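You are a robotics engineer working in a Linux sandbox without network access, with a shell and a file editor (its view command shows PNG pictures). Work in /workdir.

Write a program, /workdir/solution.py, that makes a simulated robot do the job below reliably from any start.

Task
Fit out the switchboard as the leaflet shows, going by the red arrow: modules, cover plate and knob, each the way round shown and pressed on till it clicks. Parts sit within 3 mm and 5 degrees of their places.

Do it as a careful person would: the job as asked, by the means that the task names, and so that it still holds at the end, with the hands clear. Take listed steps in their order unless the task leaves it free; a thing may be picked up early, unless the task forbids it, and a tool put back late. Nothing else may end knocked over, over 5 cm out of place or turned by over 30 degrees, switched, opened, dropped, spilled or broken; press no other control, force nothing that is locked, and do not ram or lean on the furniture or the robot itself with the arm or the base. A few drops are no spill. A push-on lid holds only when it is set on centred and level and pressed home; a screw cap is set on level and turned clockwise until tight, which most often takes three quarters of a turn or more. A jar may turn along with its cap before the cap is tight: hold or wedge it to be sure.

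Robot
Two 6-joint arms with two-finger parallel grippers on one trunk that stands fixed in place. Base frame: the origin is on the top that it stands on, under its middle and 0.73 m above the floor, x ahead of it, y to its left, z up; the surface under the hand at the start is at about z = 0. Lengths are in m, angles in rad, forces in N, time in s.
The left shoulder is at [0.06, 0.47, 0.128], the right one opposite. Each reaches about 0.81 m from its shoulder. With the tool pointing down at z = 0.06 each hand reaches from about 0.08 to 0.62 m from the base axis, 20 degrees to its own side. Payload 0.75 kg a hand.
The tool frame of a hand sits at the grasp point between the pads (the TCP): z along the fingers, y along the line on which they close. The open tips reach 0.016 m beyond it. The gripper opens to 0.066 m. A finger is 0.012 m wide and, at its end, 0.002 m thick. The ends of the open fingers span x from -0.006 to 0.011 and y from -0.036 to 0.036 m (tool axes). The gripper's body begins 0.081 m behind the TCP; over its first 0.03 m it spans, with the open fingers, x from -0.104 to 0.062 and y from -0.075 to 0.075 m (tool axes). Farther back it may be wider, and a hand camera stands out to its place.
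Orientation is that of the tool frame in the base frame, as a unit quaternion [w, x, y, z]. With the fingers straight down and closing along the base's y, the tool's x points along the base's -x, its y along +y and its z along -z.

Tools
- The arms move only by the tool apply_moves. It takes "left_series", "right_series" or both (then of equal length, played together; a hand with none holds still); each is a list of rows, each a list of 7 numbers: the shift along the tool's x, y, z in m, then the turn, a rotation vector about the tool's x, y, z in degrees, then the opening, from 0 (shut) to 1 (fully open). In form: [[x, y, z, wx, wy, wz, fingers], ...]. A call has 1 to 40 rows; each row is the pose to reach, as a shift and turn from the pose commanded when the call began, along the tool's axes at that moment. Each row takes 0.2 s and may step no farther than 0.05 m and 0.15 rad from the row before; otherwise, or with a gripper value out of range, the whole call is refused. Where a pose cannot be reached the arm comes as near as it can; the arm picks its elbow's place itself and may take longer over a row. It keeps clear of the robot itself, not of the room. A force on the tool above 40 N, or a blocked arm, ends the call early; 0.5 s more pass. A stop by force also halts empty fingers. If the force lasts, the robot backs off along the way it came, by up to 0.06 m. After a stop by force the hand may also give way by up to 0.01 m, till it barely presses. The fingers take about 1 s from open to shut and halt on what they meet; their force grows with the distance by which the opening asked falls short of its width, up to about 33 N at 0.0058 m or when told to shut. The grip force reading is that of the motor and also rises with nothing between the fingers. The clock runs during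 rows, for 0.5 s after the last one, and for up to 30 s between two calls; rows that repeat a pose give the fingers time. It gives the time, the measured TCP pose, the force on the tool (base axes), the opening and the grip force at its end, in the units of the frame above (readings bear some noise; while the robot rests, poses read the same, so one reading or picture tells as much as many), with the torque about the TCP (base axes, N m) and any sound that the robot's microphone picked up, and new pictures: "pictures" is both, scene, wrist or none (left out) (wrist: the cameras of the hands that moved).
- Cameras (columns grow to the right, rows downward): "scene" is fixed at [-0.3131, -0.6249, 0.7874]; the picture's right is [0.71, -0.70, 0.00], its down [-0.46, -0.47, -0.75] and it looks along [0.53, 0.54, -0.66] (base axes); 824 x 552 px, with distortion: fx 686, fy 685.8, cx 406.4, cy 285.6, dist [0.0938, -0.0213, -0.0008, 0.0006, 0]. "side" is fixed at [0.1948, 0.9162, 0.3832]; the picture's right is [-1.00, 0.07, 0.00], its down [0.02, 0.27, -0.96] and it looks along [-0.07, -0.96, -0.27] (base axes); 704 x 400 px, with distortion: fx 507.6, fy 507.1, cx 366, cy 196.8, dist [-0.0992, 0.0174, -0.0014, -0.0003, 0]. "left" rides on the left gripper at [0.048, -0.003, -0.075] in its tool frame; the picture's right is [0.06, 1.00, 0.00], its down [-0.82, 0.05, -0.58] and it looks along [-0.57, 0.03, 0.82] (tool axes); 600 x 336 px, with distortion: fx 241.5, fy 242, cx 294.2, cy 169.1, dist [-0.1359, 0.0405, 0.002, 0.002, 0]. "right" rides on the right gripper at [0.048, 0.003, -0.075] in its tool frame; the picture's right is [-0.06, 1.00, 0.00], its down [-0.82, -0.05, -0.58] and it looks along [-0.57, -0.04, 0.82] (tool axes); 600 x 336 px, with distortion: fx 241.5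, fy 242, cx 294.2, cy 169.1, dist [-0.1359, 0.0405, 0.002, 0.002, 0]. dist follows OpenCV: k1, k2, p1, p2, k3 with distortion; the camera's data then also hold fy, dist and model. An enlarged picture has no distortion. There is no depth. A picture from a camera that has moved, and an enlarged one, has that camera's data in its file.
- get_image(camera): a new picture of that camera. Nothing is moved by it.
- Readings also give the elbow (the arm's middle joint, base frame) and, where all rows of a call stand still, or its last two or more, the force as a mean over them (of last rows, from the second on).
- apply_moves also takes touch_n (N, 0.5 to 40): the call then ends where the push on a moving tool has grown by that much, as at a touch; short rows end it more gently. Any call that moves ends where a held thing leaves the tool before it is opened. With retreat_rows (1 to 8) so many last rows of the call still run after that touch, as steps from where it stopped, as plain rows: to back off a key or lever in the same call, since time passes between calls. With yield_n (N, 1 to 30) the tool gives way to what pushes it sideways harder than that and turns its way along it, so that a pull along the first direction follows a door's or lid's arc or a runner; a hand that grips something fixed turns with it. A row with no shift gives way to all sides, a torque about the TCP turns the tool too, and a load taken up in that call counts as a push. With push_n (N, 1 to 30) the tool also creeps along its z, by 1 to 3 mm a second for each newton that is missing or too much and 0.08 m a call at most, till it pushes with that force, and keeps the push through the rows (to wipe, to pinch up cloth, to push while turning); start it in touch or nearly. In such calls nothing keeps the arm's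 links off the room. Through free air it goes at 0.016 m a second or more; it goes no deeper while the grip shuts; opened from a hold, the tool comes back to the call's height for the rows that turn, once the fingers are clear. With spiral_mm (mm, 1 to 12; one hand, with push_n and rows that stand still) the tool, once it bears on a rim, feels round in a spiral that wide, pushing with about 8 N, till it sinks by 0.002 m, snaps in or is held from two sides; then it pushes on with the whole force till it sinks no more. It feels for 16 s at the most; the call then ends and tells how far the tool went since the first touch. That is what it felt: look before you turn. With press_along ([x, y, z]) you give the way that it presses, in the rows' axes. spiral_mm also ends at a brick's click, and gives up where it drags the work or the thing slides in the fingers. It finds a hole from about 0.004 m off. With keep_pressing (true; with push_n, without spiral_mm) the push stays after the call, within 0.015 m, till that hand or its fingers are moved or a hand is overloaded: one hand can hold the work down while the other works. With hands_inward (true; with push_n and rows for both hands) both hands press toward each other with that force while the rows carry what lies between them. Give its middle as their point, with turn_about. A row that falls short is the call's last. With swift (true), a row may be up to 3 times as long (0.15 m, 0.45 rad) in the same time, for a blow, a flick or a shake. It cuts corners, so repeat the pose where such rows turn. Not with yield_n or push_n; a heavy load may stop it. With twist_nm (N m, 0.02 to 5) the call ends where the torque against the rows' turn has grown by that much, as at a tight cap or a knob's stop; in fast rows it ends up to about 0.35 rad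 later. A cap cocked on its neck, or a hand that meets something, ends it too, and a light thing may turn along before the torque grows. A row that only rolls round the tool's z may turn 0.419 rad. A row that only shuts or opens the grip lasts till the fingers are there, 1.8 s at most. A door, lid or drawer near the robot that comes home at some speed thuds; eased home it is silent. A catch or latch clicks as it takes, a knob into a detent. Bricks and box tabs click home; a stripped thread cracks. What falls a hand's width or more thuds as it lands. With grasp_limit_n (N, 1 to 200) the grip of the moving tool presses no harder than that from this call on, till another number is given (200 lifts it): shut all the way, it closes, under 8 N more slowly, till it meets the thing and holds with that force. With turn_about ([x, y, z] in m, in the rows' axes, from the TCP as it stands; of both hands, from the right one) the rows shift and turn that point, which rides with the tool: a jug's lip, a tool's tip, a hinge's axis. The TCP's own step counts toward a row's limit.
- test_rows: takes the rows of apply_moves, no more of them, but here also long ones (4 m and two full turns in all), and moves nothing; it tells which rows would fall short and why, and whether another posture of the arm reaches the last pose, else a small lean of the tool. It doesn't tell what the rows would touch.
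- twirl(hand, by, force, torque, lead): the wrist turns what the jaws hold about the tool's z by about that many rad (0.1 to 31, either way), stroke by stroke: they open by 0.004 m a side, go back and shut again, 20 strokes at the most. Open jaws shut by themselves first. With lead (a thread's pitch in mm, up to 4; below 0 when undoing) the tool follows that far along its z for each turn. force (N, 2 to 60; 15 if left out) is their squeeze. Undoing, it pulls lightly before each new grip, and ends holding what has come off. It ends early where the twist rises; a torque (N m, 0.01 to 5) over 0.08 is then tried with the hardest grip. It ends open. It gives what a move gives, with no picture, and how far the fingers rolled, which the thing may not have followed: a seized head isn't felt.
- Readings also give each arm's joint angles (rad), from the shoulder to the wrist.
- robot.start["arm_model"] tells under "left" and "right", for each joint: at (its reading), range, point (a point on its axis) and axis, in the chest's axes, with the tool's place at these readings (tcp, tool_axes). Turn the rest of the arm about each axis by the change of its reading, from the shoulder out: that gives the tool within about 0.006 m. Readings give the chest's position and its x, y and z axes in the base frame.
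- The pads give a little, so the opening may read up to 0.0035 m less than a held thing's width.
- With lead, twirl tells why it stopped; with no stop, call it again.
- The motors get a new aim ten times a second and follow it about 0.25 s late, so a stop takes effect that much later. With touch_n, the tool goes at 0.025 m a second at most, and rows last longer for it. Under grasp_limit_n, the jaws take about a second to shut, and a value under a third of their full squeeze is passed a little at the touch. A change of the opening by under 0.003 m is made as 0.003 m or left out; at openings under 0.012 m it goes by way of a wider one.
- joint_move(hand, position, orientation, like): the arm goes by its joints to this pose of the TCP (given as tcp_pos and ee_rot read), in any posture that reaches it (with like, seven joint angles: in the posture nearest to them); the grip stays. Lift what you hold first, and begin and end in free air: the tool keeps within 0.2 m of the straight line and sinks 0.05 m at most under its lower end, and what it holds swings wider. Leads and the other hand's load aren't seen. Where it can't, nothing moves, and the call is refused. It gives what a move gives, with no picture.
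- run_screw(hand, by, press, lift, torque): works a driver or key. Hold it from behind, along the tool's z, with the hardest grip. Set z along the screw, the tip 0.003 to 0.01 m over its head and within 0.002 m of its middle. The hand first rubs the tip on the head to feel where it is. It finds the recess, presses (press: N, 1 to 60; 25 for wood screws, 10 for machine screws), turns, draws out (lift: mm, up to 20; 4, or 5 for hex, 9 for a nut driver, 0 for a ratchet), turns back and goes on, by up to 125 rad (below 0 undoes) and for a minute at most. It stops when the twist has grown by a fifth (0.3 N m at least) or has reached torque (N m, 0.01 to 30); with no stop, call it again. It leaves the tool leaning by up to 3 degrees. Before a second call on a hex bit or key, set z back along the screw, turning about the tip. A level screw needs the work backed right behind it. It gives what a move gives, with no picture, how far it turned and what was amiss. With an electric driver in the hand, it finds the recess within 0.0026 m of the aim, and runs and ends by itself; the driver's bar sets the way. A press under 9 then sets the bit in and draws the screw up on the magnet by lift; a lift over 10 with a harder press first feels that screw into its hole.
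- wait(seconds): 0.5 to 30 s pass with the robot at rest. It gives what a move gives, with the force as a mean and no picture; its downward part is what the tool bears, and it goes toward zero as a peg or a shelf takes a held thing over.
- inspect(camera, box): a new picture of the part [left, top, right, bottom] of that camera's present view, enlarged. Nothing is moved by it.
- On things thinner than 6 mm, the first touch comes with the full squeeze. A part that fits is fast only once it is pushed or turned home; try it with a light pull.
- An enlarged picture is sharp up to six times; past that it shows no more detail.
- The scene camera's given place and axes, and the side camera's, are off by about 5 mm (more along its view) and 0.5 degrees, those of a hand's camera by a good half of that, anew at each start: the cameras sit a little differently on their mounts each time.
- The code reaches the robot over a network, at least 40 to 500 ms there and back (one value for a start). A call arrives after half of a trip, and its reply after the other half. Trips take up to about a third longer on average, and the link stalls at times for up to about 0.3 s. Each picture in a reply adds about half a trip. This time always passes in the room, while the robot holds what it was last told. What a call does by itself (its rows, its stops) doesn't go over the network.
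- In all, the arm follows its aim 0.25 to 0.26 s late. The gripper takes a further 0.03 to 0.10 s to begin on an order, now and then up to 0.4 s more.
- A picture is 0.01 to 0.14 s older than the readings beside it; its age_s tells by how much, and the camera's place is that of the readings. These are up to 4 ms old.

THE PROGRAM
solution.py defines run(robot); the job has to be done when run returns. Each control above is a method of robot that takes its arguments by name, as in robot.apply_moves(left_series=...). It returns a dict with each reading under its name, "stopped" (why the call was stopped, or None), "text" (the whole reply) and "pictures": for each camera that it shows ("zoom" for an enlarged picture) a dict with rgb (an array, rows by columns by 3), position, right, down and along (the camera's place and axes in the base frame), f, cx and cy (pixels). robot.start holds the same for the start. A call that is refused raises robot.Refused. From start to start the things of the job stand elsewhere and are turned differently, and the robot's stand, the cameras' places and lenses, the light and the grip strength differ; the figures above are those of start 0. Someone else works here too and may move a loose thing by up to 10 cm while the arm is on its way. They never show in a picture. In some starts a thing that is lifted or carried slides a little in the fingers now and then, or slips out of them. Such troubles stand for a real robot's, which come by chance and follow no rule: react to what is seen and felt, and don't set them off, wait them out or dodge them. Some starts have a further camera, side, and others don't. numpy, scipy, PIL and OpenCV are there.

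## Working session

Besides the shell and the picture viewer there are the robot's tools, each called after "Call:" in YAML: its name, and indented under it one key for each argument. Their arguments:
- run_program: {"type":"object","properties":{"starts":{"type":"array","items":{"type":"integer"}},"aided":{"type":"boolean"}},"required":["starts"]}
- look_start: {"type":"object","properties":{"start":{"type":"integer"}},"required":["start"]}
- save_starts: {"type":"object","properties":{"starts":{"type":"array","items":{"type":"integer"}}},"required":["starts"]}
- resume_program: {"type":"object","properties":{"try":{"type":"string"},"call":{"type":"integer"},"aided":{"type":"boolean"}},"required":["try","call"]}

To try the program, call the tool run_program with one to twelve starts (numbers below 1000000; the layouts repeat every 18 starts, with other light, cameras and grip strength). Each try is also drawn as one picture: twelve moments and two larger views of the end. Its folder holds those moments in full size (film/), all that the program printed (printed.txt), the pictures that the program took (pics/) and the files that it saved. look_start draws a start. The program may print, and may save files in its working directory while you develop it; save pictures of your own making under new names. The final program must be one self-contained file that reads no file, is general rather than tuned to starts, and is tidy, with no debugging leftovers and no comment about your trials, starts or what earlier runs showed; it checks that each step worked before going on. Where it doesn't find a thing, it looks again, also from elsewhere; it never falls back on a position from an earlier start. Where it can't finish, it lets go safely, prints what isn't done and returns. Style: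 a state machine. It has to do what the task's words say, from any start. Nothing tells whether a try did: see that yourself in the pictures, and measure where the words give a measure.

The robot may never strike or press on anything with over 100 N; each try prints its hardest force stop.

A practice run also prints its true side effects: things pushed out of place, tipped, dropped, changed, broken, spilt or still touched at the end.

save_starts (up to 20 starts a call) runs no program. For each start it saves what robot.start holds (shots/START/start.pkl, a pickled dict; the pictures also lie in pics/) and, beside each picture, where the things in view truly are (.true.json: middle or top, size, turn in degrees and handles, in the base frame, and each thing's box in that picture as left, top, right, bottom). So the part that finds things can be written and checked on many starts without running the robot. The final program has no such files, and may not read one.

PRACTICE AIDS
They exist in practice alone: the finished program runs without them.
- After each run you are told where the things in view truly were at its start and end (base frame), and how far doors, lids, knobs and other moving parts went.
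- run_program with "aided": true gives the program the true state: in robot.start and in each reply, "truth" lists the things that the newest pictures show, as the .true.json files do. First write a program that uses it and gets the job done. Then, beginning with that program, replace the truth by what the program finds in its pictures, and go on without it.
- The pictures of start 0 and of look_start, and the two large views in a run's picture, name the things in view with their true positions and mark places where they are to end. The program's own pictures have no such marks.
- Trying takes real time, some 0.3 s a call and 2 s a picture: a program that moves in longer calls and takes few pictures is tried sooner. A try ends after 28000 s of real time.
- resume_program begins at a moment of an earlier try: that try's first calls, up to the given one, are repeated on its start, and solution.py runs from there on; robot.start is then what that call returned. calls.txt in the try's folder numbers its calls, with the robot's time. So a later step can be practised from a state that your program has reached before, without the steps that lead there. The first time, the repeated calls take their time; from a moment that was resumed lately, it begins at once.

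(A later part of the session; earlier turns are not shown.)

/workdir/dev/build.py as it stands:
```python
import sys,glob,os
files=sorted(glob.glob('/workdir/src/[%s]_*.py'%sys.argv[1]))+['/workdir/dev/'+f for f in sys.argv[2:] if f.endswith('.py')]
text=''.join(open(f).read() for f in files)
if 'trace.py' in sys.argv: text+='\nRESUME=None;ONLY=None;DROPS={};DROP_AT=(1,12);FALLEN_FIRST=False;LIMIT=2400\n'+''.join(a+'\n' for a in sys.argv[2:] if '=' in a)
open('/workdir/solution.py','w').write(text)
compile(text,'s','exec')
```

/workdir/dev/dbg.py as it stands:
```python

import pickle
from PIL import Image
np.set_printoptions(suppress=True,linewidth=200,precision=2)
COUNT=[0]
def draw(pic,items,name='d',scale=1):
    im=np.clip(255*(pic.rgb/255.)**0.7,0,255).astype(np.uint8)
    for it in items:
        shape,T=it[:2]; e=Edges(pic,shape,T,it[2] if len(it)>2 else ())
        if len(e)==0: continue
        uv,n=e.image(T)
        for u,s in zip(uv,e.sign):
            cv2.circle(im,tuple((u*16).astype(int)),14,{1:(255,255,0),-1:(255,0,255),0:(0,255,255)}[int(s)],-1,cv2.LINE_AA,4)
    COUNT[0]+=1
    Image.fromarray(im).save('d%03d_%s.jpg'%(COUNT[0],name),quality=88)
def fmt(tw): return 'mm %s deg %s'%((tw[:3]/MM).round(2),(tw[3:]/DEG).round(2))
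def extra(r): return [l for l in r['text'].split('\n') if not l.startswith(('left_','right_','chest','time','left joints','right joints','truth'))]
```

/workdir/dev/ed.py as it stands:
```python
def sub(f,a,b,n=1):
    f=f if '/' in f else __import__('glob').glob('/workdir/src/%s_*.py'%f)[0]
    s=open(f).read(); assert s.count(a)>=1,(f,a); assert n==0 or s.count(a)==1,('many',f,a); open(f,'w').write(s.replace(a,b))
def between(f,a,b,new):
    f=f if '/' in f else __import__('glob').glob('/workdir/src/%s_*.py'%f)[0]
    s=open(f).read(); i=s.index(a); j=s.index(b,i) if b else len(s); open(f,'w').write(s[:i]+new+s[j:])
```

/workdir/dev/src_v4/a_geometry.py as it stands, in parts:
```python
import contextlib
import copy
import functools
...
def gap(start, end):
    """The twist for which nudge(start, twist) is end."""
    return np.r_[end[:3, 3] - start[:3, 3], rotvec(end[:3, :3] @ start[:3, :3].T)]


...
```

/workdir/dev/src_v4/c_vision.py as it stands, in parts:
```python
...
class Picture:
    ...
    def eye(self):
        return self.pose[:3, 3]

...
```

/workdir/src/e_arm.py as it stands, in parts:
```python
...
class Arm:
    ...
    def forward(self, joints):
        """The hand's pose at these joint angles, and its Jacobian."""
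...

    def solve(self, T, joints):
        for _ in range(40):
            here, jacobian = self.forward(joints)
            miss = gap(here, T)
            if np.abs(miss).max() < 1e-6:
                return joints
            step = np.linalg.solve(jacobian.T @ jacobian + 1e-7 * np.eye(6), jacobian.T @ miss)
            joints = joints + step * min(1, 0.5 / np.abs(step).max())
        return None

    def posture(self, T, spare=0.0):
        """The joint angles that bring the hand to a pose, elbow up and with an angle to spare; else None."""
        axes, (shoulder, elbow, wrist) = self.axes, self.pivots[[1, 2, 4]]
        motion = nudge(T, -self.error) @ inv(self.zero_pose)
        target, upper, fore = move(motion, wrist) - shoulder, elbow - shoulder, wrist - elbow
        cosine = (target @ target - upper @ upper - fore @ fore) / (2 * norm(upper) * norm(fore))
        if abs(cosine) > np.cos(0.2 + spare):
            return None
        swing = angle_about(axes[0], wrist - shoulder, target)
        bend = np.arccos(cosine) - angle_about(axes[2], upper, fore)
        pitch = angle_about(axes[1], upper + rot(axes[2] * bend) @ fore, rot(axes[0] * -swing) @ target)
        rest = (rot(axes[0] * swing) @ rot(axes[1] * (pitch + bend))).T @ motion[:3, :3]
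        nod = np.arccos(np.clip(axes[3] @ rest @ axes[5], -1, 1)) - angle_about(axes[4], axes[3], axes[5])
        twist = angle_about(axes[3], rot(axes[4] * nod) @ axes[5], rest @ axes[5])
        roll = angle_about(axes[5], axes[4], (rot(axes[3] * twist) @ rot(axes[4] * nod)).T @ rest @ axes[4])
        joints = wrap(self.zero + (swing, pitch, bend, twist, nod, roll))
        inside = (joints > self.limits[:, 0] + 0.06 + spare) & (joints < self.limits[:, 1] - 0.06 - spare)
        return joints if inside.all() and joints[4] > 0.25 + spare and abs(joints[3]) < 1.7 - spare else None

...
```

```bash
cd /workdir; for f in runs/0*/trace.txt; do grep -A1 "TROUBLE.*left the tool" $f | grep -v "^--" | sed -e 's/the held thing left the tool; the commanded pose is now the measured one//' | paste - - | sed -e "s|^|$(echo $f | cut -d/ -f2) |" | cut -c1-200; done; ls -d runs/*/trace.txt | wc -l
```

```text
016_start12 TROUBLE stopped in row 11 (left hand):  ['insert:1432', 'travel:1165', 'go:703', 'drive:696']	   truth {'name': 'switchboard base', 'centre': [0.184, 0.005, 0.032], 'yaw': -90.0, 'tilt': 0
016_start14 TROUBLE stopped in row 12 (right hand):  ['insert:1432', 'travel:1165', 'go:703', 'drive:696']	   truth {'name': 'gold cover plate', 'centre': [0.184, 0.005, 0.066], 'yaw': -89.0, 'tilt': 
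016_start6 TROUBLE stopped in row 1 (right hand):  ['insert:1443', 'g:1539', 'descend:726', 'drive:696']	   truth {'name': 'gold cover plate', 'centre': [0.184, 0.005, 0.066], 'yaw': -90.0, 'tilt': 0,
024_start12 TROUBLE stopped in row 7 (left hand):  ['insert:1651', 'travel:1298', 'go:762']	   truth [36.0 92.0 21.0] y179 t0
024_start12 TROUBLE stopped in row 5 (right hand):  ['grasp:1601', 'lift:803', 'go:762']	   truth [264.0 -245.0 21.0] y-90 t0
024_start16 TROUBLE stopped in row 5 (right hand):  ['grasp:1601', 'lift:803', 'go:762']	   truth [262.0 -247.0 21.0] y-90 t0
024_start2 TROUBLE stopped in row 6 (right hand):  ['insert:1651', 'travel:1298', 'go:762']	   truth [262.0 -247.0 21.0] y-90 t0
027_start8 TROUBLE stopped in row 6 (right hand):  ['grasp:1666', 'lift:810', 'go:769']	   truth [261.0 -248.0 21.0] y-90 t0
032_start120 TROUBLE stopped in row 7 (left hand):  ['insert:1782', 'travel:1389', 'go:796']	   truth [353.0 438.0 21.0] y37 t0
59
```

```bash
cd /workdir; cat > dev/e1.py <<'E'
from ed import *
sub('a','import contextlib\n','''"""Fits out the switchboard: nine modules, the cover plate and the knob, in the leaflet's order.

Each thing is located by fitting its edges to pictures. The scene camera finds the parts roughly. The hands' cameras
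measure each part before it is taken, in the fingers and in its seat, and they measure the base, which cancels the
arms' errors. A part that cannot be seated from the way it lies is first turned over on the free table.
"""
import contextlib
''')
between('e','    def solve(self','    def posture(','''    def solve(self, T, joints):
        """The joint angles for a pose, from a guess near to them."""
        for _ in range(40):
            here, jacobian = self.forward(joints)
            miss = gap(here, T)
            if np.abs(miss).max() < 1e-6:
                break
            step = np.linalg.solve(jacobian.T @ jacobian + 1e-7 * np.eye(6), jacobian.T @ miss)
            joints = joints + step * min(1, 0.5 / np.abs(step).max(initial=1e-9))
        return joints

''')
E
cd dev && python3 e1.py; cd ..; grep -n "solve(" src/*.py; python3 dev/build.py a-h dbg.py trace.py LIMIT=5000 "DROPS={'*':0.1,'plate':0.85,'knob':0.7}" 'DROP_AT=(0.5,9)'
```

```text
src/c_vision.py:157:                step = np.linalg.solve(weighed @ rows + hold, weighed @ offsets + hold @ gap(self.pose, T))
src/e_arm.py:85:    def solve(self, T, joints):
src/e_arm.py:92:            step = np.linalg.solve(jacobian.T @ jacobian + 1e-7 * np.eye(6), jacobian.T @ miss)
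src/e_arm.py:126:        self.joints = self.solve(self.read_pose, np.array(reading("joint angles"))[JOINTS])
src/e_arm.py:184:            self.order = self.solve(path[-1], start + part[-1] * (order - start))
```

Call:
run_program:
  starts: [129,134,136,139,149,158,160,171]
  aided: true

```text
start 129: the program ran to its end; ended at 1021 s after 822 calls; force stops 0; side effects: none; picture: runs/033_start129/film.png
truly, at the start (base frame, m): switchboard base middle [0.184, 0.005, 0.032], turned -90.0 degrees; white switch module middle [0.314, 0.185, 0.021], turned -90.0 degrees; white switch module middle [0.314, 0.245, 0.021], turned -90.0 degrees; white switch module middle [0.229, 0.185, 0.021], turned -90.0 degrees; white switch module middle [0.229, 0.245, 0.021], turned -90.0 degrees; red indicator module middle [0.314, 0.305, 0.021], turned -90.0 degrees; grey blank module middle [0.229, 0.305, 0.019], turned -90.0 degrees; white socket module middle [0.139, 0.26, 0.019], turned -90.0 degrees; black charger module middle [0.109, -0.18, 0.019], turned -90.0 degrees; cream regulator module middle [0.139, 0.18, 0.025], turned -90.0 degrees; gold cover plate middle [0.264, -0.245, 0.021], turned -90.0 degrees; black regulator knob middle [0.109, -0.265, 0.012], turned -90.0 degrees
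truly, at the end (base frame, m): switchboard base middle [0.184, 0.005, 0.032], turned -90.0 degrees; white switch module middle [0.221, 0.039, 0.059], turned -89.0 degrees; white switch module middle [0.221, -0.006, 0.059], turned -90.0 degrees; white switch module middle [0.221, 0.062, 0.059], turned -89.0 degrees; white switch module middle [0.221, 0.016, 0.059], turned -90.0 degrees; red indicator module middle [0.147, 0.062, 0.059], turned -90.0 degrees; grey blank module middle [0.147, -0.051, 0.057], turned 90.0 degrees; white socket module middle [0.147, 0.028, 0.057], turned -90.0 degrees; black charger module middle [0.147, -0.018, 0.057], turned -90.0 degrees; cream regulator module middle [0.221, -0.04, 0.063], turned -90.0 degrees; gold cover plate middle [0.184, 0.005, 0.065], turned -89.0 degrees; black regulator knob middle [0.221, -0.04, 0.08], turned -89.0 degrees
real 886 s left 0 {'heard': 11, 'snap': 11} []

start 134: the program ran to its end; ended at 3537 s after 2093 calls; force stops 0; side effects: none; picture: runs/033_start134/film.png
truly, at the start (base frame, m): switchboard base middle [0.184, 0.005, 0.032], turned -90.0 degrees; white switch module middle [0.314, 0.185, 0.021], turned -90.0 degrees; white switch module middle [0.314, 0.245, 0.021], turned -90.0 degrees; white switch module middle [0.229, 0.185, 0.021], turned -90.0 degrees; white switch module middle [0.229, 0.245, 0.021], turned -90.0 degrees; red indicator module middle [0.314, 0.305, 0.021], turned -90.0 degrees; grey blank module middle [0.229, 0.305, 0.019], turned -90.0 degrees; white socket module middle [0.139, 0.26, 0.019], turned -90.0 degrees; black charger module middle [0.109, -0.18, 0.019], turned -90.0 degrees; cream regulator module middle [0.139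, 0.18, 0.025], turned -90.0 degrees; gold cover plate middle [0.264, -0.245, 0.021], turned -90.0 degrees; black regulator knob middle [0.109, -0.265, 0.012], turned -90.0 degrees
truly, at the end (base frame, m): switchboard base middle [0.184, 0.005, 0.032], turned -90.0 degrees; white switch module middle [0.221, 0.039, 0.059], turned -90.0 degrees; white switch module middle [0.221, -0.006, 0.059], turned -91.0 degrees; white switch module middle [0.221, 0.062, 0.059], turned -89.0 degrees; white switch module middle [0.221, 0.016, 0.059], turned -90.0 degrees; red indicator module middle [0.147, 0.062, 0.059], turned -89.0 degrees; grey blank module middle [0.147, -0.051, 0.057], turned -89.0 degrees; white socket module middle [0.147, 0.028, 0.057], turned -91.0 degrees; black charger module middle [0.147, -0.017, 0.057], turned -90.0 degrees; cream regulator module middle [0.221, -0.04, 0.063], turned -91.0 degrees; gold cover plate middle [0.184, 0.005, 0.065], turned -90.0 degrees; black regulator knob middle [0.221, -0.04, 0.08], turned -91.0 degrees
real 3155 s left 0 {'heard': 11, 'snap': 11} ['regulator:test drop', 'regulator:no regulator is to be seen', 'regulator:no regulator is to be seen', 'plate:test drop']

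start 136: the program ran to its end; ended at 1014 s after 768 calls; force stops 0; side effects: none; picture: runs/033_start136/film.png
truly, at the start (base frame, m): switchboard base middle [0.184, 0.005, 0.032], turned -90.0 degrees; white switch module middle [0.336, 0.162, 0.015], turned -99.0 degrees; white switch module middle [0.314, 0.245, 0.021], turned -90.0 degrees; white switch module middle [0.229, 0.185, 0.021], turned -90.0 degrees; white switch module middle [0.229, 0.245, 0.021], turned -90.0 degrees; red indicator module middle [0.314, 0.305, 0.021], turned -90.0 degrees; grey blank module middle [0.229, 0.305, 0.019], turned -90.0 degrees; white socket module middle [0.139, 0.26, 0.019], turned -90.0 degrees; black charger module middle [0.109, -0.18, 0.019], turned -90.0 degrees; cream regulator module middle [0.139, 0.18, 0.025], turned -90.0 degrees; gold cover plate middle [0.264, -0.245, 0.021], turned -90.0 degrees; black regulator knob middle [0.109, -0.265, 0.012], turned -90.0 degrees; switchboard leaflet middle [0.481, 0.0, 0.133], turned -90.0 degrees
truly, at the end (base frame, m): switchboard base middle [0.184, 0.005, 0.032], turned -90.0 degrees; white switch module middle [0.221, -0.006, 0.059], turned -90.0 degrees; white switch module middle [0.221, 0.016, 0.059], turned -91.0 degrees; white switch module middle [0.221, 0.062, 0.059], turned -91.0 degrees; white switch module middle [0.221, 0.039, 0.059], turned -90.0 degrees; red indicator module middle [0.147, 0.062, 0.059], turned -90.0 degrees; grey blank module middle [0.147, -0.051, 0.057], turned -91.0 degrees; white socket module middle [0.147, 0.028, 0.057], turned -90.0 degrees; black charger module middle [0.147, -0.018, 0.057], turned -89.0 degrees; cream regulator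 module middle [0.221, -0.04, 0.063], turned -90.0 degrees; gold cover plate middle [0.184, 0.005, 0.065], turned -90.0 degrees; black regulator knob middle [0.221, -0.04, 0.08], turned -91.0 degrees
real 860 s left 0 {'heard': 11, 'snap': 11} ['charger:test drop', 'plate:test drop', 'knob:test drop']

start 139: the program ran to its end; ended at 1076 s after 729 calls; force stops 0; side effects: none; picture: runs/033_start139/film.png
truly, at the start (base frame, m): switchboard base middle [0.184, 0.005, 0.032], turned -90.0 degrees; white switch module middle [0.314, 0.185, 0.021], turned -90.0 degrees; white switch module middle [0.314, 0.245, 0.021], turned -90.0 degrees; white switch module middle [0.229, 0.185, 0.021], turned -90.0 degrees; white switch module middle [0.229, 0.245, 0.021], turned -90.0 degrees; red indicator module middle [0.314, 0.305, 0.021], turned -90.0 degrees; grey blank module middle [0.229, 0.305, 0.019], turned -90.0 degrees; white socket module middle [0.139, 0.26, 0.019], turned -90.0 degrees; black charger module middle [0.109, -0.18, 0.019], turned -90.0 degrees; cream regulator module middle [0.139, 0.18, 0.025], turned -90.0 degrees; gold cover plate middle [0.264, -0.245, 0.021], turned -90.0 degrees; black regulator knob middle [0.109, -0.265, 0.012], turned -90.0 degrees
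truly, at the end (base frame, m): switchboard base middle [0.184, 0.005, 0.032], turned -90.0 degrees; white switch module middle [0.221, 0.039, 0.059], turned -90.0 degrees; white switch module middle [0.221, -0.007, 0.059], turned -90.0 degrees; white switch module middle [0.221, 0.061, 0.059], turned -91.0 degrees; white switch module middle [0.221, 0.016, 0.059], turned -90.0 degrees; red indicator module middle [0.147, 0.061, 0.059], turned -90.0 degrees; grey blank module middle [0.147, -0.052, 0.057], turned -90.0 degrees; white socket module middle [0.147, 0.027, 0.057], turned -90.0 degrees; black charger module middle [0.147, -0.018, 0.057], turned -90.0 degrees; cream regulator module middle [0.221, -0.04, 0.063], turned -90.0 degrees; gold cover plate middle [0.184, 0.005, 0.065], turned -90.0 degrees; black regulator knob middle [0.221, -0.04, 0.08], turned -93.0 degrees
real 873 s left 0 {'heard': 11, 'snap': 11} ['plate:test drop']

start 149: the program ran to its end; ended at 1283 s after 885 calls; force stops 1, the hardest at 48 N; side effects: none; picture: runs/033_start149/film.png
truly, at the start (base frame, m): switchboard base middle [0.184, 0.005, 0.032], turned -90.0 degrees; white switch module middle [0.314, 0.185, 0.021], turned -90.0 degrees; white switch module middle [0.314, 0.245, 0.021], turned -90.0 degrees; white switch module middle [0.229, 0.185, 0.021], turned -90.0 degrees; white switch module middle [0.229, 0.245, 0.021], turned -90.0 degrees; red indicator module middle [0.314, 0.305, 0.021], turned -90.0 degrees; grey blank module middle [0.229, 0.305, 0.019], turned -90.0 degrees; white socket module middle [0.139, 0.26, 0.019], turned -90.0 degrees; black charger module middle [0.109, -0.18, 0.019], turned -90.0 degrees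; cream regulator module middle [0.139, 0.18, 0.025], turned -90.0 degrees; gold cover plate middle [0.264, -0.245, 0.021], turned -90.0 degrees; black regulator knob middle [-0.013, -0.278, 0.008], turned 137.0 degrees; switchboard leaflet middle [0.484, 0.0, 0.133], turned -91.0 degrees
truly, at the end (base frame, m): switchboard base middle [0.184, 0.003, 0.032], turned -90.0 degrees; white switch module middle [0.222, 0.038, 0.059], turned -90.0 degrees; white switch module middle [0.223, 0.018, 0.088], turned 74.0 degrees; white switch module middle [0.221, 0.06, 0.059], turned -90.0 degrees; white switch module middle [0.221, 0.002, 0.07], turned -90.0 degrees; red indicator module middle [0.314, 0.304, 0.021], turned -90.0 degrees; grey blank module middle [0.229, 0.304, 0.019], turned -90.0 degrees; white socket module middle [0.139, 0.259, 0.019], turned -90.0 degrees; black charger module middle [0.109, -0.181, 0.019], turned -90.0 degrees; cream regulator module middle [0.139, 0.179, 0.025], turned -90.0 degrees; gold cover plate middle [0.264, -0.246, 0.021], turned -90.0 degrees; black regulator knob middle [-0.013, -0.278, 0.008], turned 137.0 degrees
real 1278 s left 9 {'heard': 4, 'snap': 3, 'pop': 1} ['switch:test drop', 'switch:the switch is not seen in the fing', 'switch:a pose is out of reach', 'switch:a pose is out of reach', 'switch:stopped in row 6 (left hand): the ', 'switch:a pose is out of reach', 'switch:the arm falls short of a pose', 'switch:the fingers missed the switch']

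start 158: the program ran to its end; ended at 1207 s after 819 calls; force stops 0; side effects: none; picture: runs/033_start158/film.png
truly, at the start (base frame, m): switchboard base middle [0.184, 0.005, 0.032], turned -90.0 degrees; white switch module middle [0.314, 0.185, 0.021], turned -90.0 degrees; white switch module middle [0.314, 0.245, 0.021], turned -90.0 degrees; white switch module middle [0.229, 0.185, 0.021], turned -90.0 degrees; white switch module middle [0.229, 0.245, 0.021], turned -90.0 degrees; red indicator module middle [0.314, 0.305, 0.021], turned -90.0 degrees; grey blank module middle [0.229, 0.305, 0.019], turned -90.0 degrees; white socket module middle [0.139, 0.26, 0.019], turned -90.0 degrees; black charger module middle [0.109, -0.18, 0.019], turned -90.0 degrees; cream regulator module middle [0.004, 0.181, 0.021], turned -148.0 degrees; gold cover plate middle [0.264, -0.245, 0.021], turned -90.0 degrees; black regulator knob middle [0.015, -0.313, 0.008], turned 146.0 degrees
truly, at the end (base frame, m): switchboard base middle [0.184, 0.005, 0.032], turned -90.0 degrees; white switch module middle [0.221, 0.039, 0.059], turned -90.0 degrees; white switch module middle [0.221, -0.007, 0.059], turned -90.0 degrees; white switch module middle [0.221, 0.061, 0.059], turned -91.0 degrees; white switch module middle [0.221, 0.016, 0.059], turned -90.0 degrees; red indicator module middle [0.147, 0.061, 0.059], turned -90.0 degrees; grey blank module middle [0.147, -0.052, 0.057], turned -90.0 degrees; white socket module middle [0.147, 0.027, 0.057], turned -91.0 degrees; black charger module middle [0.147, -0.018, 0.057], turned -91.0 degrees; cream regulator module middle [0.221, -0.04, 0.063], turned -90.0 degrees;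 gold cover plate middle [0.184, 0.005, 0.065], turned -91.0 degrees; black regulator knob middle [0.221, -0.04, 0.08], turned -90.0 degrees
real 1003 s left 0 {'heard': 11, 'snap': 11} ['plate:slip', 'knob:test drop']

start 160: the program ran to its end; ended at 2680 s after 1949 calls; force stops 0; side effects: none; picture: runs/033_start160/film.png
truly, at the start (base frame, m): switchboard base middle [0.184, 0.005, 0.032], turned -90.0 degrees; white switch module middle [0.314, 0.185, 0.021], turned -90.0 degrees; white switch module middle [0.314, 0.245, 0.021], turned -90.0 degrees; white switch module middle [0.229, 0.185, 0.021], turned -90.0 degrees; white switch module middle [0.229, 0.245, 0.021], turned -90.0 degrees; red indicator module middle [0.314, 0.305, 0.021], turned -90.0 degrees; grey blank module middle [0.229, 0.305, 0.019], turned -90.0 degrees; white socket module middle [0.139, 0.26, 0.019], turned -90.0 degrees; black charger module middle [0.109, -0.18, 0.019], turned -90.0 degrees; cream regulator module middle [0.025, 0.107, 0.021], turned -13.0 degrees; gold cover plate middle [0.264, -0.245, 0.021], turned -90.0 degrees; black regulator knob middle [-0.033, -0.263, 0.008], turned 18.0 degrees; switchboard leaflet middle [0.488, 0.027, 0.133], turned -90.0 degrees
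truly, at the end (base frame, m): switchboard base middle [0.184, 0.005, 0.032], turned -90.0 degrees; white switch module middle [0.221, 0.039, 0.059], turned -89.0 degrees; white switch module middle [0.221, -0.007, 0.059], turned -89.0 degrees; white switch module middle [0.221, 0.061, 0.059], turned -91.0 degrees; white switch module middle [0.221, 0.016, 0.059], turned -90.0 degrees; red indicator module middle [0.147, 0.061, 0.059], turned -89.0 degrees; grey blank module middle [0.147, -0.052, 0.057], turned -90.0 degrees; white socket module middle [0.147, 0.027, 0.057], turned -90.0 degrees; black charger module middle [0.147, -0.018, 0.057], turned -91.0 degrees; cream regulator module middle [0.221, -0.04, 0.063], turned -91.0 degrees; gold cover plate middle [0.184, 0.005, 0.065], turned -90.0 degrees; black regulator knob middle [0.037, -0.046, 0.008], turned 37.0 degrees
real 1991 s left 1 {'heard': 11, 'snap': 10, 'thud': 1} ['indicator:test drop', 'socket:test drop', 'knob:test drop', 'knob:there is no way to take the knob', 'knob:no knob is to be seen', 'knob:no knob is to be seen']

start 171: the program ran to its end; ended at 1032 s after 760 calls; force stops 0; side effects: none; picture: runs/033_start171/film.png
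truly, at the start (base frame, m): switchboard base middle [0.184, 0.005, 0.032], turned -90.0 degrees; white switch module middle [0.341, 0.196, 0.016], turned 140.0 degrees; white switch module middle [0.314, 0.245, 0.021], turned -90.0 degrees; white switch module middle [0.229, 0.185, 0.021], turned -90.0 degrees; white switch module middle [0.229, 0.245, 0.021], turned -90.0 degrees; red indicator module middle [0.314, 0.305, 0.021], turned -90.0 degrees; grey blank module middle [0.229, 0.305, 0.019], turned -90.0 degrees; white socket module middle [0.139, 0.26, 0.019], turned -90.0 degrees; black charger module middle [0.109, -0.18, 0.019], turned -90.0 degrees; cream regulator module middle [0.139, 0.18, 0.025], turned -90.0 degrees; gold cover plate middle [0.264, -0.245, 0.021], turned -90.0 degrees; black regulator knob middle [0.008, -0.239, 0.008], turned 46.0 degrees
truly, at the end (base frame, m): switchboard base middle [0.184, 0.005, 0.032], turned -90.0 degrees; white switch module middle [0.221, -0.007, 0.059], turned -88.0 degrees; white switch module middle [0.221, 0.016, 0.059], turned -90.0 degrees; white switch module middle [0.221, 0.061, 0.059], turned -89.0 degrees; white switch module middle [0.221, 0.038, 0.059], turned -90.0 degrees; red indicator module middle [0.147, 0.061, 0.059], turned -90.0 degrees; grey blank module middle [0.147, -0.052, 0.057], turned -90.0 degrees; white socket module middle [0.147, 0.027, 0.057], turned -90.0 degrees; black charger module middle [0.147, -0.018, 0.057], turned -90.0 degrees; cream regulator module middle [0.221, -0.041, 0.063], turned -89.0 degrees; gold cover plate middle [0.184, 0.005, 0.065], turned -90.0 degrees; black regulator knob middle [0.221, -0.041, 0.08], turned -92.0 degrees
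real 858 s left 0 {'heard': 11, 'snap': 11} ['plate:test drop']
```

```bash
cd /workdir; n=$(grep -n "DROP" runs/033_start149/trace.txt | head -1 | cut -d: -f1); sed -n "$((n-3)),\$p" runs/033_start149/trace.txt | grep -v "^   see .* q0\.[0-4]" | cut -c1-210 | head -220
```

```text
   descend 1.0 [0.9 0.5 10.7] [0.1 -0.1 -0.2] F[0.0 -2.0 3.0]
   see 41 switch q0.82 v0.79 [0.0 -0.0 -0.0] [0.4 0.2 -0.1]
   see 42 base q0.79 v0.53 [0.1 -0.2 -0.3] [-0.0 0.0 -0.1]
   DROP switch [-13.0 36.6 48.7] y0 t1
TROUBLE test drop ['insert:1795', 'descend:826']
   truth [221.0 39.0 59.0] y-89 t0 [314.0 245.0 21.0] y-90 t0 [221.0 62.0 59.0] y-90 t0 [221.0 10.0 69.0] y-90 t58
recover switch call 190 t 203
   grip 66.0 65.9
press switch call 194 t 205
   see 43 base q0.83 v0.64 [0.1 0.3 -0.4] [0.0 -0.1 0.1]
   off None
the switch is not in its seat
lose switch call 198 t 208
   blocked by robot
   see 44 base q0.83 v0.81 [0.9 -0.2 0.9] [-0.2 0.1 0.3]
   see 45 base q0.82 v0.82 [0.0 0.3 -0.2] [0.1 0.0 -0.0]
   see 46 base q0.79 v0.84 [-1.7 0.0 -0.5] [-0.2 0.3 0.2]
   truth [221.0 39.0 59.0] y-89 t0 [314.0 245.0 21.0] y-90 t0 [221.0 62.0 59.0] y-90 t0 [221.0 10.0 69.0] y-90 t58
   search 46 switch [219.0 12.0 60.0] p4 n46 9s 
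   search 46 switch [182.0 59.0 60.0] p4 n46 10s 
   search 46 switch [182.0 -61.0 60.0] p4 n46 11s 
   search 46 switch [302.0 60.0 19.0] p4 n46 12s 
   search 46 switch [302.0 -60.0 19.0] p4 n46 10s 
   search 46 switch [62.0 59.0 19.0] p4 n46 9s 
   search 46 switch [181.0 179.0 19.0] p4 n46 9s 
   search 46 switch [62.0 -61.0 19.0] p4 n46 9s 
   search 46 switch [301.0 180.0 19.0] p4 n46 10s 
   search 50 switch [183.0 -181.0 19.0] p4 n46 11s 0.60 [203.5 -175.2 26.7] y86 t41
approach switch call 218 t 328
   plan left 0.1s seat w45/58 z[0.01 0.0 -1.0] x[-0.0 1.0 -0.0]
   search 51 switch [311.0 240.0 4.0] p1 n1 0s 0.82 [315.2 242.0 33.8] y-91 t1
grasp switch call 223 t 343
   plan left 0.4s seat w45/58 z[0.0 0.0 -1.0] x[0.0 1.0 0.0]
   settle [0.4 0.7 -0.4] [2.0 -3.0 -1.0]
   see 52 switch q0.81 v1.00 [-0.3 -1.4 -0.6] [-0.5 -0.6 -0.0]
   settle [-0.7 -0.7 0.7] [1.0 0.0 2.0]
   see 53 switch q0.82 v1.00 [-0.3 -0.5 0.0] [0.1 0.0 -0.1]
   settle [-0.1 -0.1 -0.2] [3.0 -2.0 -0.0]
   grip 0.0 43.9
   see 54 switch q0.88 v0.81 [-0.1 -0.4 0.2] [0.1 -0.4 -0.2]
insert switch call 234 t 352
   see 55 switch q0.78 v0.80 [-0.0 0.0 -0.0] [0.0 -0.2 -0.0]
   see 56 base q0.81 v0.54 [0.4 -0.0 -0.2] [0.3 -0.5 -0.4]
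   descend 1.0 [5.8 1.5 21.8] [0.6 -1.9 -0.0] F[2.0 -6.0 19.0]
   see 57 switch q0.80 v0.80 [-0.1 0.1 0.1] [0.1 -0.1 0.0]
   see 58 base q0.80 v0.49 [-0.6 -0.2 -0.6] [-0.1 0.2 0.0]
   ! ['heard: pop']
   descend 0.6 [-4.2 1.4 11.5] [-0.1 0.2 0.1] F[-2.0 7.0 24.0]
   ! ['heard: snap']
   descend 0.6 [0.3 2.5 6.8] [0.3 -0.4 0.1] F[1.0 1.0 24.0]
   descend 0.6 [1.5 -1.1 4.5] [-0.2 -0.1 0.3] F[-0.0 -0.0 26.0]
   descend 0 [2.1 -0.1 2.7] [0.3 -0.4 0.4] F[-2.0 2.0 36.0]
   sink [2.4 0.0 2.6] [0.4 -0.7 0.4] F[-2.0 2.0 40.0]
   see 62 switch q0.50 v0.64 [-1.0 0.9 12.6] [-10.6 -0.4 1.7]
TROUBLE the switch is not seen in the fingers ['insert:1804', 'check_hold:1554']
   truth [221.0 39.0 59.0] y-90 t0 [220.0 20.0 89.0] y-90 t41 [221.0 61.0 59.0] y-90 t0 [222.0 10.0 68.0] y-90 t54
recover switch call 265 t 400
set_down switch call 268 t 403
   see 73 switch q0.74 v0.75 [-0.4 0.3 6.1] [0.0 14.0 1.7]
TROUBLE a pose is out of reach ['set_down:1764', 'settle:812', 'go:801', 'reach:761']
   truth [221.0 39.0 59.0] y-90 t0 [357.0 438.0 57.0] y-2 t40 [221.0 61.0 59.0] y-90 t0 [222.0 10.0 68.0] y-90 t54
recover switch call 273 t 412
set_down switch call 276 t 414
   see 75 switch q0.85 v0.74 [0.1 0.2 -0.2] [-0.3 0.1 -0.6]
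   settle [-0.7 1.0 -0.7] [-2.0 1.0 -0.0]
   grip 59.0 59.0
approach switch call 290 t 429
   plan left 0.3s seat w45/58 z[-0.0 0.0 -1.0] x[-0.9 -0.5 -0.0]
   search 76 switch [363.0 440.0 1.0] p1 n1 0s 0.83 [360.8 450.4 31.2] y28 t1
grasp switch call 294 t 433
   plan left 0.4s seat w45/58 z[0.0 0.0 -1.0] x[-0.9 -0.5 0.0]
   settle [0.9 -1.3 1.1] [1.0 -0.0 2.0]
   see 77 switch q0.91 v1.00 [1.1 -0.7 -1.8] [1.8 1.7 0.7]
   settle [0.6 -0.1 1.1] [1.0 -1.0 3.0]
   see 78 switch q0.85 v1.00 [0.4 -1.1 0.3] [-0.0 0.1 -0.3]
   settle [-0.3 0.2 -0.2] [1.0 -1.0 2.0]
   grip 0.0 43.9
   see 79 switch q0.89 v0.80 [0.5 0.0 -0.2] [2.1 0.4 0.1]
insert switch call 304 t 440
   see 80 switch q0.83 v0.80 [0.0 0.1 0.2] [0.1 -0.1 0.1]
   see 81 base q0.76 v0.55 [0.5 -0.3 0.2] [-0.0 -0.0 0.1]
   descend 1.0 [4.6 1.1 22.5] [0.7 -1.6 0.1] F[2.0 -5.0 19.0]
   see 82 switch q0.79 v0.80 [-0.0 0.1 0.2] [-0.1 0.1 0.0]
   see 83 base q0.75 v0.51 [-0.0 -0.3 -0.5] [-0.0 0.1 -0.0]
   descend 0.6 [-1.1 1.3 16.2] [0.5 -1.0 0.4] F[-1.0 3.0 30.0]
   descend 0.6 [0.4 1.3 4.0] [0.2 0.1 0.4] F[0.0 -2.0 24.0]
   descend 0.6 [0.3 -0.1 3.4] [0.1 0.4 0.1] F[0.0 -1.0 27.0]
   descend 0 [1.2 -0.6 3.3] [0.3 -0.7 0.3] F[-1.0 1.0 34.0]
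   sink [1.0 -0.4 3.1] [0.4 -0.8 0.3] F[-1.0 1.0 36.0]
   see 90 switch q0.90 v0.73 [0.4 0.8 7.5] [10.3 1.4 0.5]
   descend 0.5 [2.1 0.5 10.7] [0.3 -0.7 0.0] F[-1.0 6.0 22.0]
   see 94 switch q0.53 v0.66 [0.0 4.9 9.8] [2.5 2.3 -4.7]
   see 96 switch q0.75 v0.75 [0.7 2.2 6.1] [2.8 -0.8 4.6]
   see 98 switch q0.96 v0.63 [0.1 3.6 4.0] [0.7 0.7 -0.1]
   see 100 base q0.71 v0.44 [-2.0 -0.2 0.9] [0.6 0.1 -0.3]
TROUBLE a pose is out of reach ['insert:1795', 'descend:824', 'lead:818', 'reach:761']
   truth [221.0 39.0 58.0] y-90 t0 [224.0 16.0 91.0] y-90 t31 [221.0 61.0 59.0] y-90 t0 [222.0 8.0 69.0] y-90 t59
recover switch call 341 t 499
set_down switch call 344 t 503
   see 101 switch q0.67 v0.63 [0.6 -0.2 -1.0] [-0.4 0.7 -0.1]
   see 102 switch q0.67 v0.63 [0.6 -0.2 -1.0] [-0.4 0.7 -0.1]
   see 103 switch q0.81 v0.68 [-2.0 -0.0 -1.8] [0.8 0.3 0.3]
   see 104 switch q0.69 v0.74 [2.0 0.1 2.4] [0.4 0.9 0.1]
   see 105 switch q0.80 v0.68 [-4.1 0.0 -0.2] [1.2 -7.3 0.4]
   see 106 switch q0.77 v0.64 [2.9 0.3 6.7] [-0.0 1.7 0.0]
   see 108 switch q0.66 v0.47 [3.1 0.3 14.0] [6.9 3.5 4.5]
   settle [0.6 -0.7 -0.2] [7.0 -1.0 -2.0]
   grip 59.0 58.3
approach switch call 360 t 522
   plan left 0.1s bench [360.1 440.2 30.1] y30 t0 w45/58 z[-0.34 -0.01 -0.94] x[-0.9 -0.0 0.3]
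   search 109 switch [362.0 439.0 -3.0] p1 n8 1s 0.69 [380.6 442.7 11.2] y22 t83 | 0.69 [380.6 442.7 11.1] y22 t83
grasp switch call 364 t 525
   plan left 0.9s bench [420.1 510.2 30.1] y60 t0 w45/58 z[-0.6 0.03 -0.8] x[-0.8 -0.0 0.6]
   settle [-0.6 -0.6 0.1] [-7.0 1.0 1.0]
   see 110 switch q0.81 v1.00 [-1.6 -0.6 -2.6] [-0.6 -1.0 -0.7]
   settle [-0.3 0.1 -0.9] [7.0 0.0 -3.0]
   see 111 switch q0.79 v1.00 [0.2 -0.5 -0.0] [-0.1 0.2 0.0]
   settle [-0.5 -0.4 0.6] [-3.0 1.0 -1.0]
   grip 0.0 43.9
   see 112 switch q0.80 v0.79 [0.0 -0.0 -1.4] [0.2 0.1 -0.4]
set_down switch call 377 t 535
   see 113 switch q0.75 v0.79 [0.1 0.1 -0.1] [0.3 0.1 0.1]
   see 114 switch q0.75 v0.79 [0.1 0.1 -0.1] [0.3 0.1 0.1]
   see 115 switch q0.75 v0.79 [-0.3 -0.6 -0.1] [6.9 -3.4 0.6]
   see 116 switch q0.74 v0.79 [0.4 0.7 0.1] [-6.4 3.7 -0.6]
   see 117 switch q0.62 v0.79 [-0.5 -0.7 -0.3] [12.5 -6.6 1.2]
   see 118 switch q0.69 v0.79 [0.7 1.3 0.4] [-12.9 7.1 -1.5]
   see 119 switch q0.60 v0.85 [2.8 4.8 -5.7] [1.9 -6.9 -12.0]
   settle [0.7 -0.4 0.9] [2.0 0.0 1.0]
   grip 59.0 59.0
approach switch call 393 t 555
   plan left 0.2s seat w45/58 z[-0.01 0.01 -1.0] x[-0.5 -0.9 0.0]
   search 121 switch [422.0 510.0 0.0] p1 n1 0s 0.86 [418.1 518.9 29.5] y60 t2
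grasp switch call 397 t 558
   plan left 0.4s seat w45/58 z[0.0 0.0 -1.0] x[-0.5 -0.9 0.0]
   settle [-0.8 -0.3 0.4] [-1.0 0.0 -1.0]
   see 122 switch q0.90 v1.00 [0.9 -0.8 -0.4] [-0.4 0.3 -0.1]
   settle [1.4 -0.1 0.8] [2.0 0.0 3.0]
   see 123 switch q0.85 v1.00 [0.6 -0.5 -0.3] [0.2 0.0 -0.1]
   settle [0.1 -1.0 0.7] [1.0 -0.0 4.0]
   grip 0.0 43.9
   see 124 switch q0.90 v0.80 [0.7 0.9 -0.4] [2.2 0.9 0.0]
insert switch call 407 t 565
   see 125 switch q0.78 v0.80 [-0.1 0.1 0.2] [-0.1 -0.3 0.1]
   see 126 base q0.73 v0.58 [3.3 -0.0 1.2] [-0.6 -0.4 0.2]
   descend 1.0 [5.7 0.5 21.0] [0.6 -1.7 -0.2] F[2.0 -6.0 17.0]
   see 127 switch q0.81 v0.80 [-0.0 0.1 0.2] [-0.1 -0.0 0.1]
   see 128 base q0.76 v0.51 [-0.9 -0.1 -1.8] [0.1 0.1 0.1]
   descend 0.6 [-3.2 1.6 16.8] [0.4 -0.0 0.5] F[-2.0 4.0 30.0]
   descend 0.6 [4.0 0.5 12.0] [0.2 -1.2 0.3] F[0.0 -1.0 28.0]
   descend 0.6 [0.8 1.0 2.1] [0.2 -0.1 0.5] F[1.0 -4.0 28.0]
   descend 0 [1.4 0.5 1.5] [0.1 -0.7 -0.2] F[2.0 -4.0 35.0]
   sink [1.6 0.5 1.3] [0.1 -0.9 -0.1] F[1.0 -3.0 37.0]
   see 135 switch q0.85 v0.75 [0.6 -0.2 7.9] [14.6 2.2 1.4]
   descend 0.5 [2.5 -0.7 18.7] [0.5 -1.6 -0.1] F[-2.0 5.0 21.0]
   see 137 switch q0.88 v0.74 [-0.0 -0.1 0.8] [3.4 0.3 -0.4]
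   see 138 base q0.69 v0.45 [-2.8 -0.1 0.8] [0.6 0.3 -0.2]
   descend 0.6 [5.9 1.8 21.5] [0.4 -2.1 0.7] F[-1.0 2.0 25.0]
   ! ['stopped in row 6 (left hand): the force on the tool passed its limit at 48 N (the readings are from after the stop); the commanded pose is now the m
TROUBLE stopped in row 6 (left hand): the force on the tool passed its limit at 48 N (the readings are from after the stop); the commanded pose is now the measured one ['insert:1795', 'descend:829']
   truth [221.0 38.0 59.0] y-90 t0 [225.0 20.0 90.0] y-90 t24 [221.0 60.0 59.0] y-90 t0 [222.0 9.0 68.0] y-90 t52
recover switch call 452 t 636
set_down switch call 455 t 639
   see 140 switch q0.50 v0.65 [2.8 2.5 7.5] [-3.5 -1.3 -12.1]
   see 141 switch q0.69 v0.77 [-1.5 -0.2 5.8] [-0.5 3.3 5.3]
   see 143 switch q0.87 v0.64 [-1.1 -0.5 3.4] [-1.1 1.4 0.4]
   see 145 switch q0.89 v0.64 [-2.8 -1.3 1.8] [0.3 -1.2 0.2]
TROUBLE a pose is out of reach ['set_down:1764', 'settle:812', 'go:801', 'reach:761']
   truth [221.0 38.0 59.0] y-90 t0 [355.0 444.0 47.0] y31 t23 [221.0 60.0 59.0] y-90 t0 [222.0 10.0 68.0] y-90 t50
recover switch call 460 t 649
set_down switch call 463 t 652
   see 147 switch q0.83 v0.63 [-0.8 -0.3 -1.1] [1.1 -0.9 -1.1]
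   settle [0.6 -0.4 0.7] [0.0 -1.0 3.0]
   grip 59.0 58.7
approach switch call 478 t 665
   plan left 0.1s bench [420.1 510.2 30.1] y60 t0 w45/58 z[-0.34 -0.02 -0.94] x[-0.9 -0.0 0.3]
   search 148 switch [362.0 439.0 -4.0] p1 n8 1s 0.73 [377.3 442.2 11.0] y21 t83 | 0.73 [377.2 442.2 11.0] y-159 t83
grasp switch call 482 t 667
   plan left 0.5s bench [420.1 510.2 30.1] y60 t0 w45/58 z[-0.6 0.01 -0.8] x[-0.8 -0.1 0.6]
   settle [0.0 -1.1 1.1] [-6.0 0.0 1.0]
   see 149 switch q0.81 v1.00 [-1.8 -0.1 -2.7] [-0.3 -0.8 -0.6]
   settle [0.9 0.5 -2.2] [9.0 -0.0 -3.0]
   see 150 switch q0.79 v1.00 [0.7 -0.7 0.0] [-0.1 0.0 -0.1]
   settle [0.5 0.1 0.1] [10.0 -0.0 -2.0]
   grip 0.0 43.9
   see 151 switch q0.81 v0.79 [-0.4 -0.0 -0.2] [0.3 0.6 0.2]
set_down switch call 492 t 676
   see 152 switch q0.75 v0.78 [-0.2 -0.2 0.1] [0.2 -0.2 -0.0]
   see 153 switch q0.75 v0.78 [-0.2 -0.2 0.1] [0.2 -0.2 -0.0]
   see 154 switch q0.75 v0.78 [-0.5 -0.8 -0.1] [6.9 -3.7 0.5]
   see 155 switch q0.73 v0.79 [0.1 0.4 0.4] [-6.5 3.4 -0.7]
   see 156 switch q0.64 v0.78 [-0.8 -1.0 -0.4] [12.6 -6.9 1.4]
   see 157 switch q0.69 v0.79 [0.4 0.9 0.8] [-12.9 6.9 -1.6]
   settle [1.1 -0.5 0.2] [1.0 -2.0 3.0]
   grip 59.0 58.7
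approach switch call 508 t 696
   plan left 0.1s seat w45/58 z[-0.01 0.0 -1.0] x[-0.5 -0.9 0.0]
   search 160 switch [423.0 511.0 1.0] p1 n1 0s 0.86 [419.0 519.7 29.6] y59 t2
grasp switch call 512 t 699
   plan left 0.3s seat w45/58 z[0.0 0.0 -1.0] x[-0.5 -0.9 0.0]
   settle [-1.2 -1.2 -0.7] [-5.0 -1.0 0.0]
   see 161 switch q0.90 v1.00 [0.5 -0.7 -0.9] [-0.3 0.2 -0.2]
   settle [1.5 -0.0 2.1] [1.0 1.0 4.0]
   see 162 switch q0.86 v1.00 [0.3 -0.6 -0.0] [0.0 -0.0 0.0]
   settle [-0.2 -0.2 0.1] [-2.0 -1.0 -0.0]
   grip 0.0 43.9
   see 163 switch q0.90 v0.80 [0.2 -0.0 -0.1] [2.0 0.7 0.2]
insert switch call 523 t 707
   see 165 switch q0.77 v0.87 [-0.0 -0.0 -7.9] [-0.1 1.2 -0.1]
   see 166 switch q0.76 v0.87 [-0.0 1.4 -7.8] [-7.8 1.0 0.3]
   see 167 switch q0.55 v0.84 [-0.8 1.7 -4.4] [-4.7 2.4 -0.5]
   see 169 switch q0.62 v0.87 [-0.2 -2.3 -6.7] [13.5 0.8 -0.3]
   see 170 switch q0.54 v0.84 [0.3 1.9 -8.6] [3.9 -5.8 3.8]
   see 171 switch q0.50 v0.79 [-1.3 0.7 -1.6] [-0.1 1.2 -0.6]
   see 172 base q0.72 v0.55 [2.8 -0.6 -0.9] [-0.5 -0.3 0.3]
   descend 1.0 [5.0 2.6 20.3] [0.8 -1.6 0.2] F[2.0 -6.0 17.0]
   see 173 switch q0.81 v0.87 [0.1 0.3 1.0] [-12.1 0.8 -0.0]
   see 174 base q0.73 v0.52 [-0.1 -0.1 0.4] [-0.2 0.2 -0.1]
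   descend 0.6 [-2.6 0.4 18.0] [0.4 0.1 0.1] F[-0.0 -0.0 32.0]
   descend 0.6 [-0.2 1.7 14.2] [0.7 -0.6 -0.1] F[0.0 -0.0 35.0]
```

```bash
cd /workdir; ls runs/033_start149/lost*.pkl runs/033_start134/lost*.pkl runs/033_start160/lost*.pkl; ls runs/*/lost*.pkl | wc -l; ls dev/; grep -l "lost" dev/*.py
```

```text
runs/033_start134/lost0343.pkl
runs/033_start134/lost1104.pkl
runs/033_start134/lost1623.pkl
runs/033_start149/lost0218.pkl
runs/033_start149/lost0578.pkl
runs/033_start160/lost0388.pkl
runs/033_start160/lost0497.pkl
runs/033_start160/lost0821.pkl
runs/033_start160/lost1721.pkl
79
R_hand.pkl
R_scene.pkl
base0.py
basefits.pkl
build.py
calib.py
dbg.py
e1.py
ed.py
exp_first.py
kin0.py
knobs.pkl
load.py
mont.py
resume.py
src_v1
src_v2
src_v3
src_v4
t1.py
t10.py
t11.py
t12.py
t13.py
t14.py
t15.py
t16.py
t17.py
t18.py
t19.py
t2.py
t20.py
t21.py
t22.py
t23.py
t24.py
t25.py
t3.py
t30.py
t31.py
t32.py
t33.py
t34.py
t35.py
t4.py
t5.py
t6.py
t7.py
t8.py
t9.py
t_off.py
tr.sh
trace.py
util.py
x1.py
x2.py
x3.py
x4.py
dev/trace.py
```

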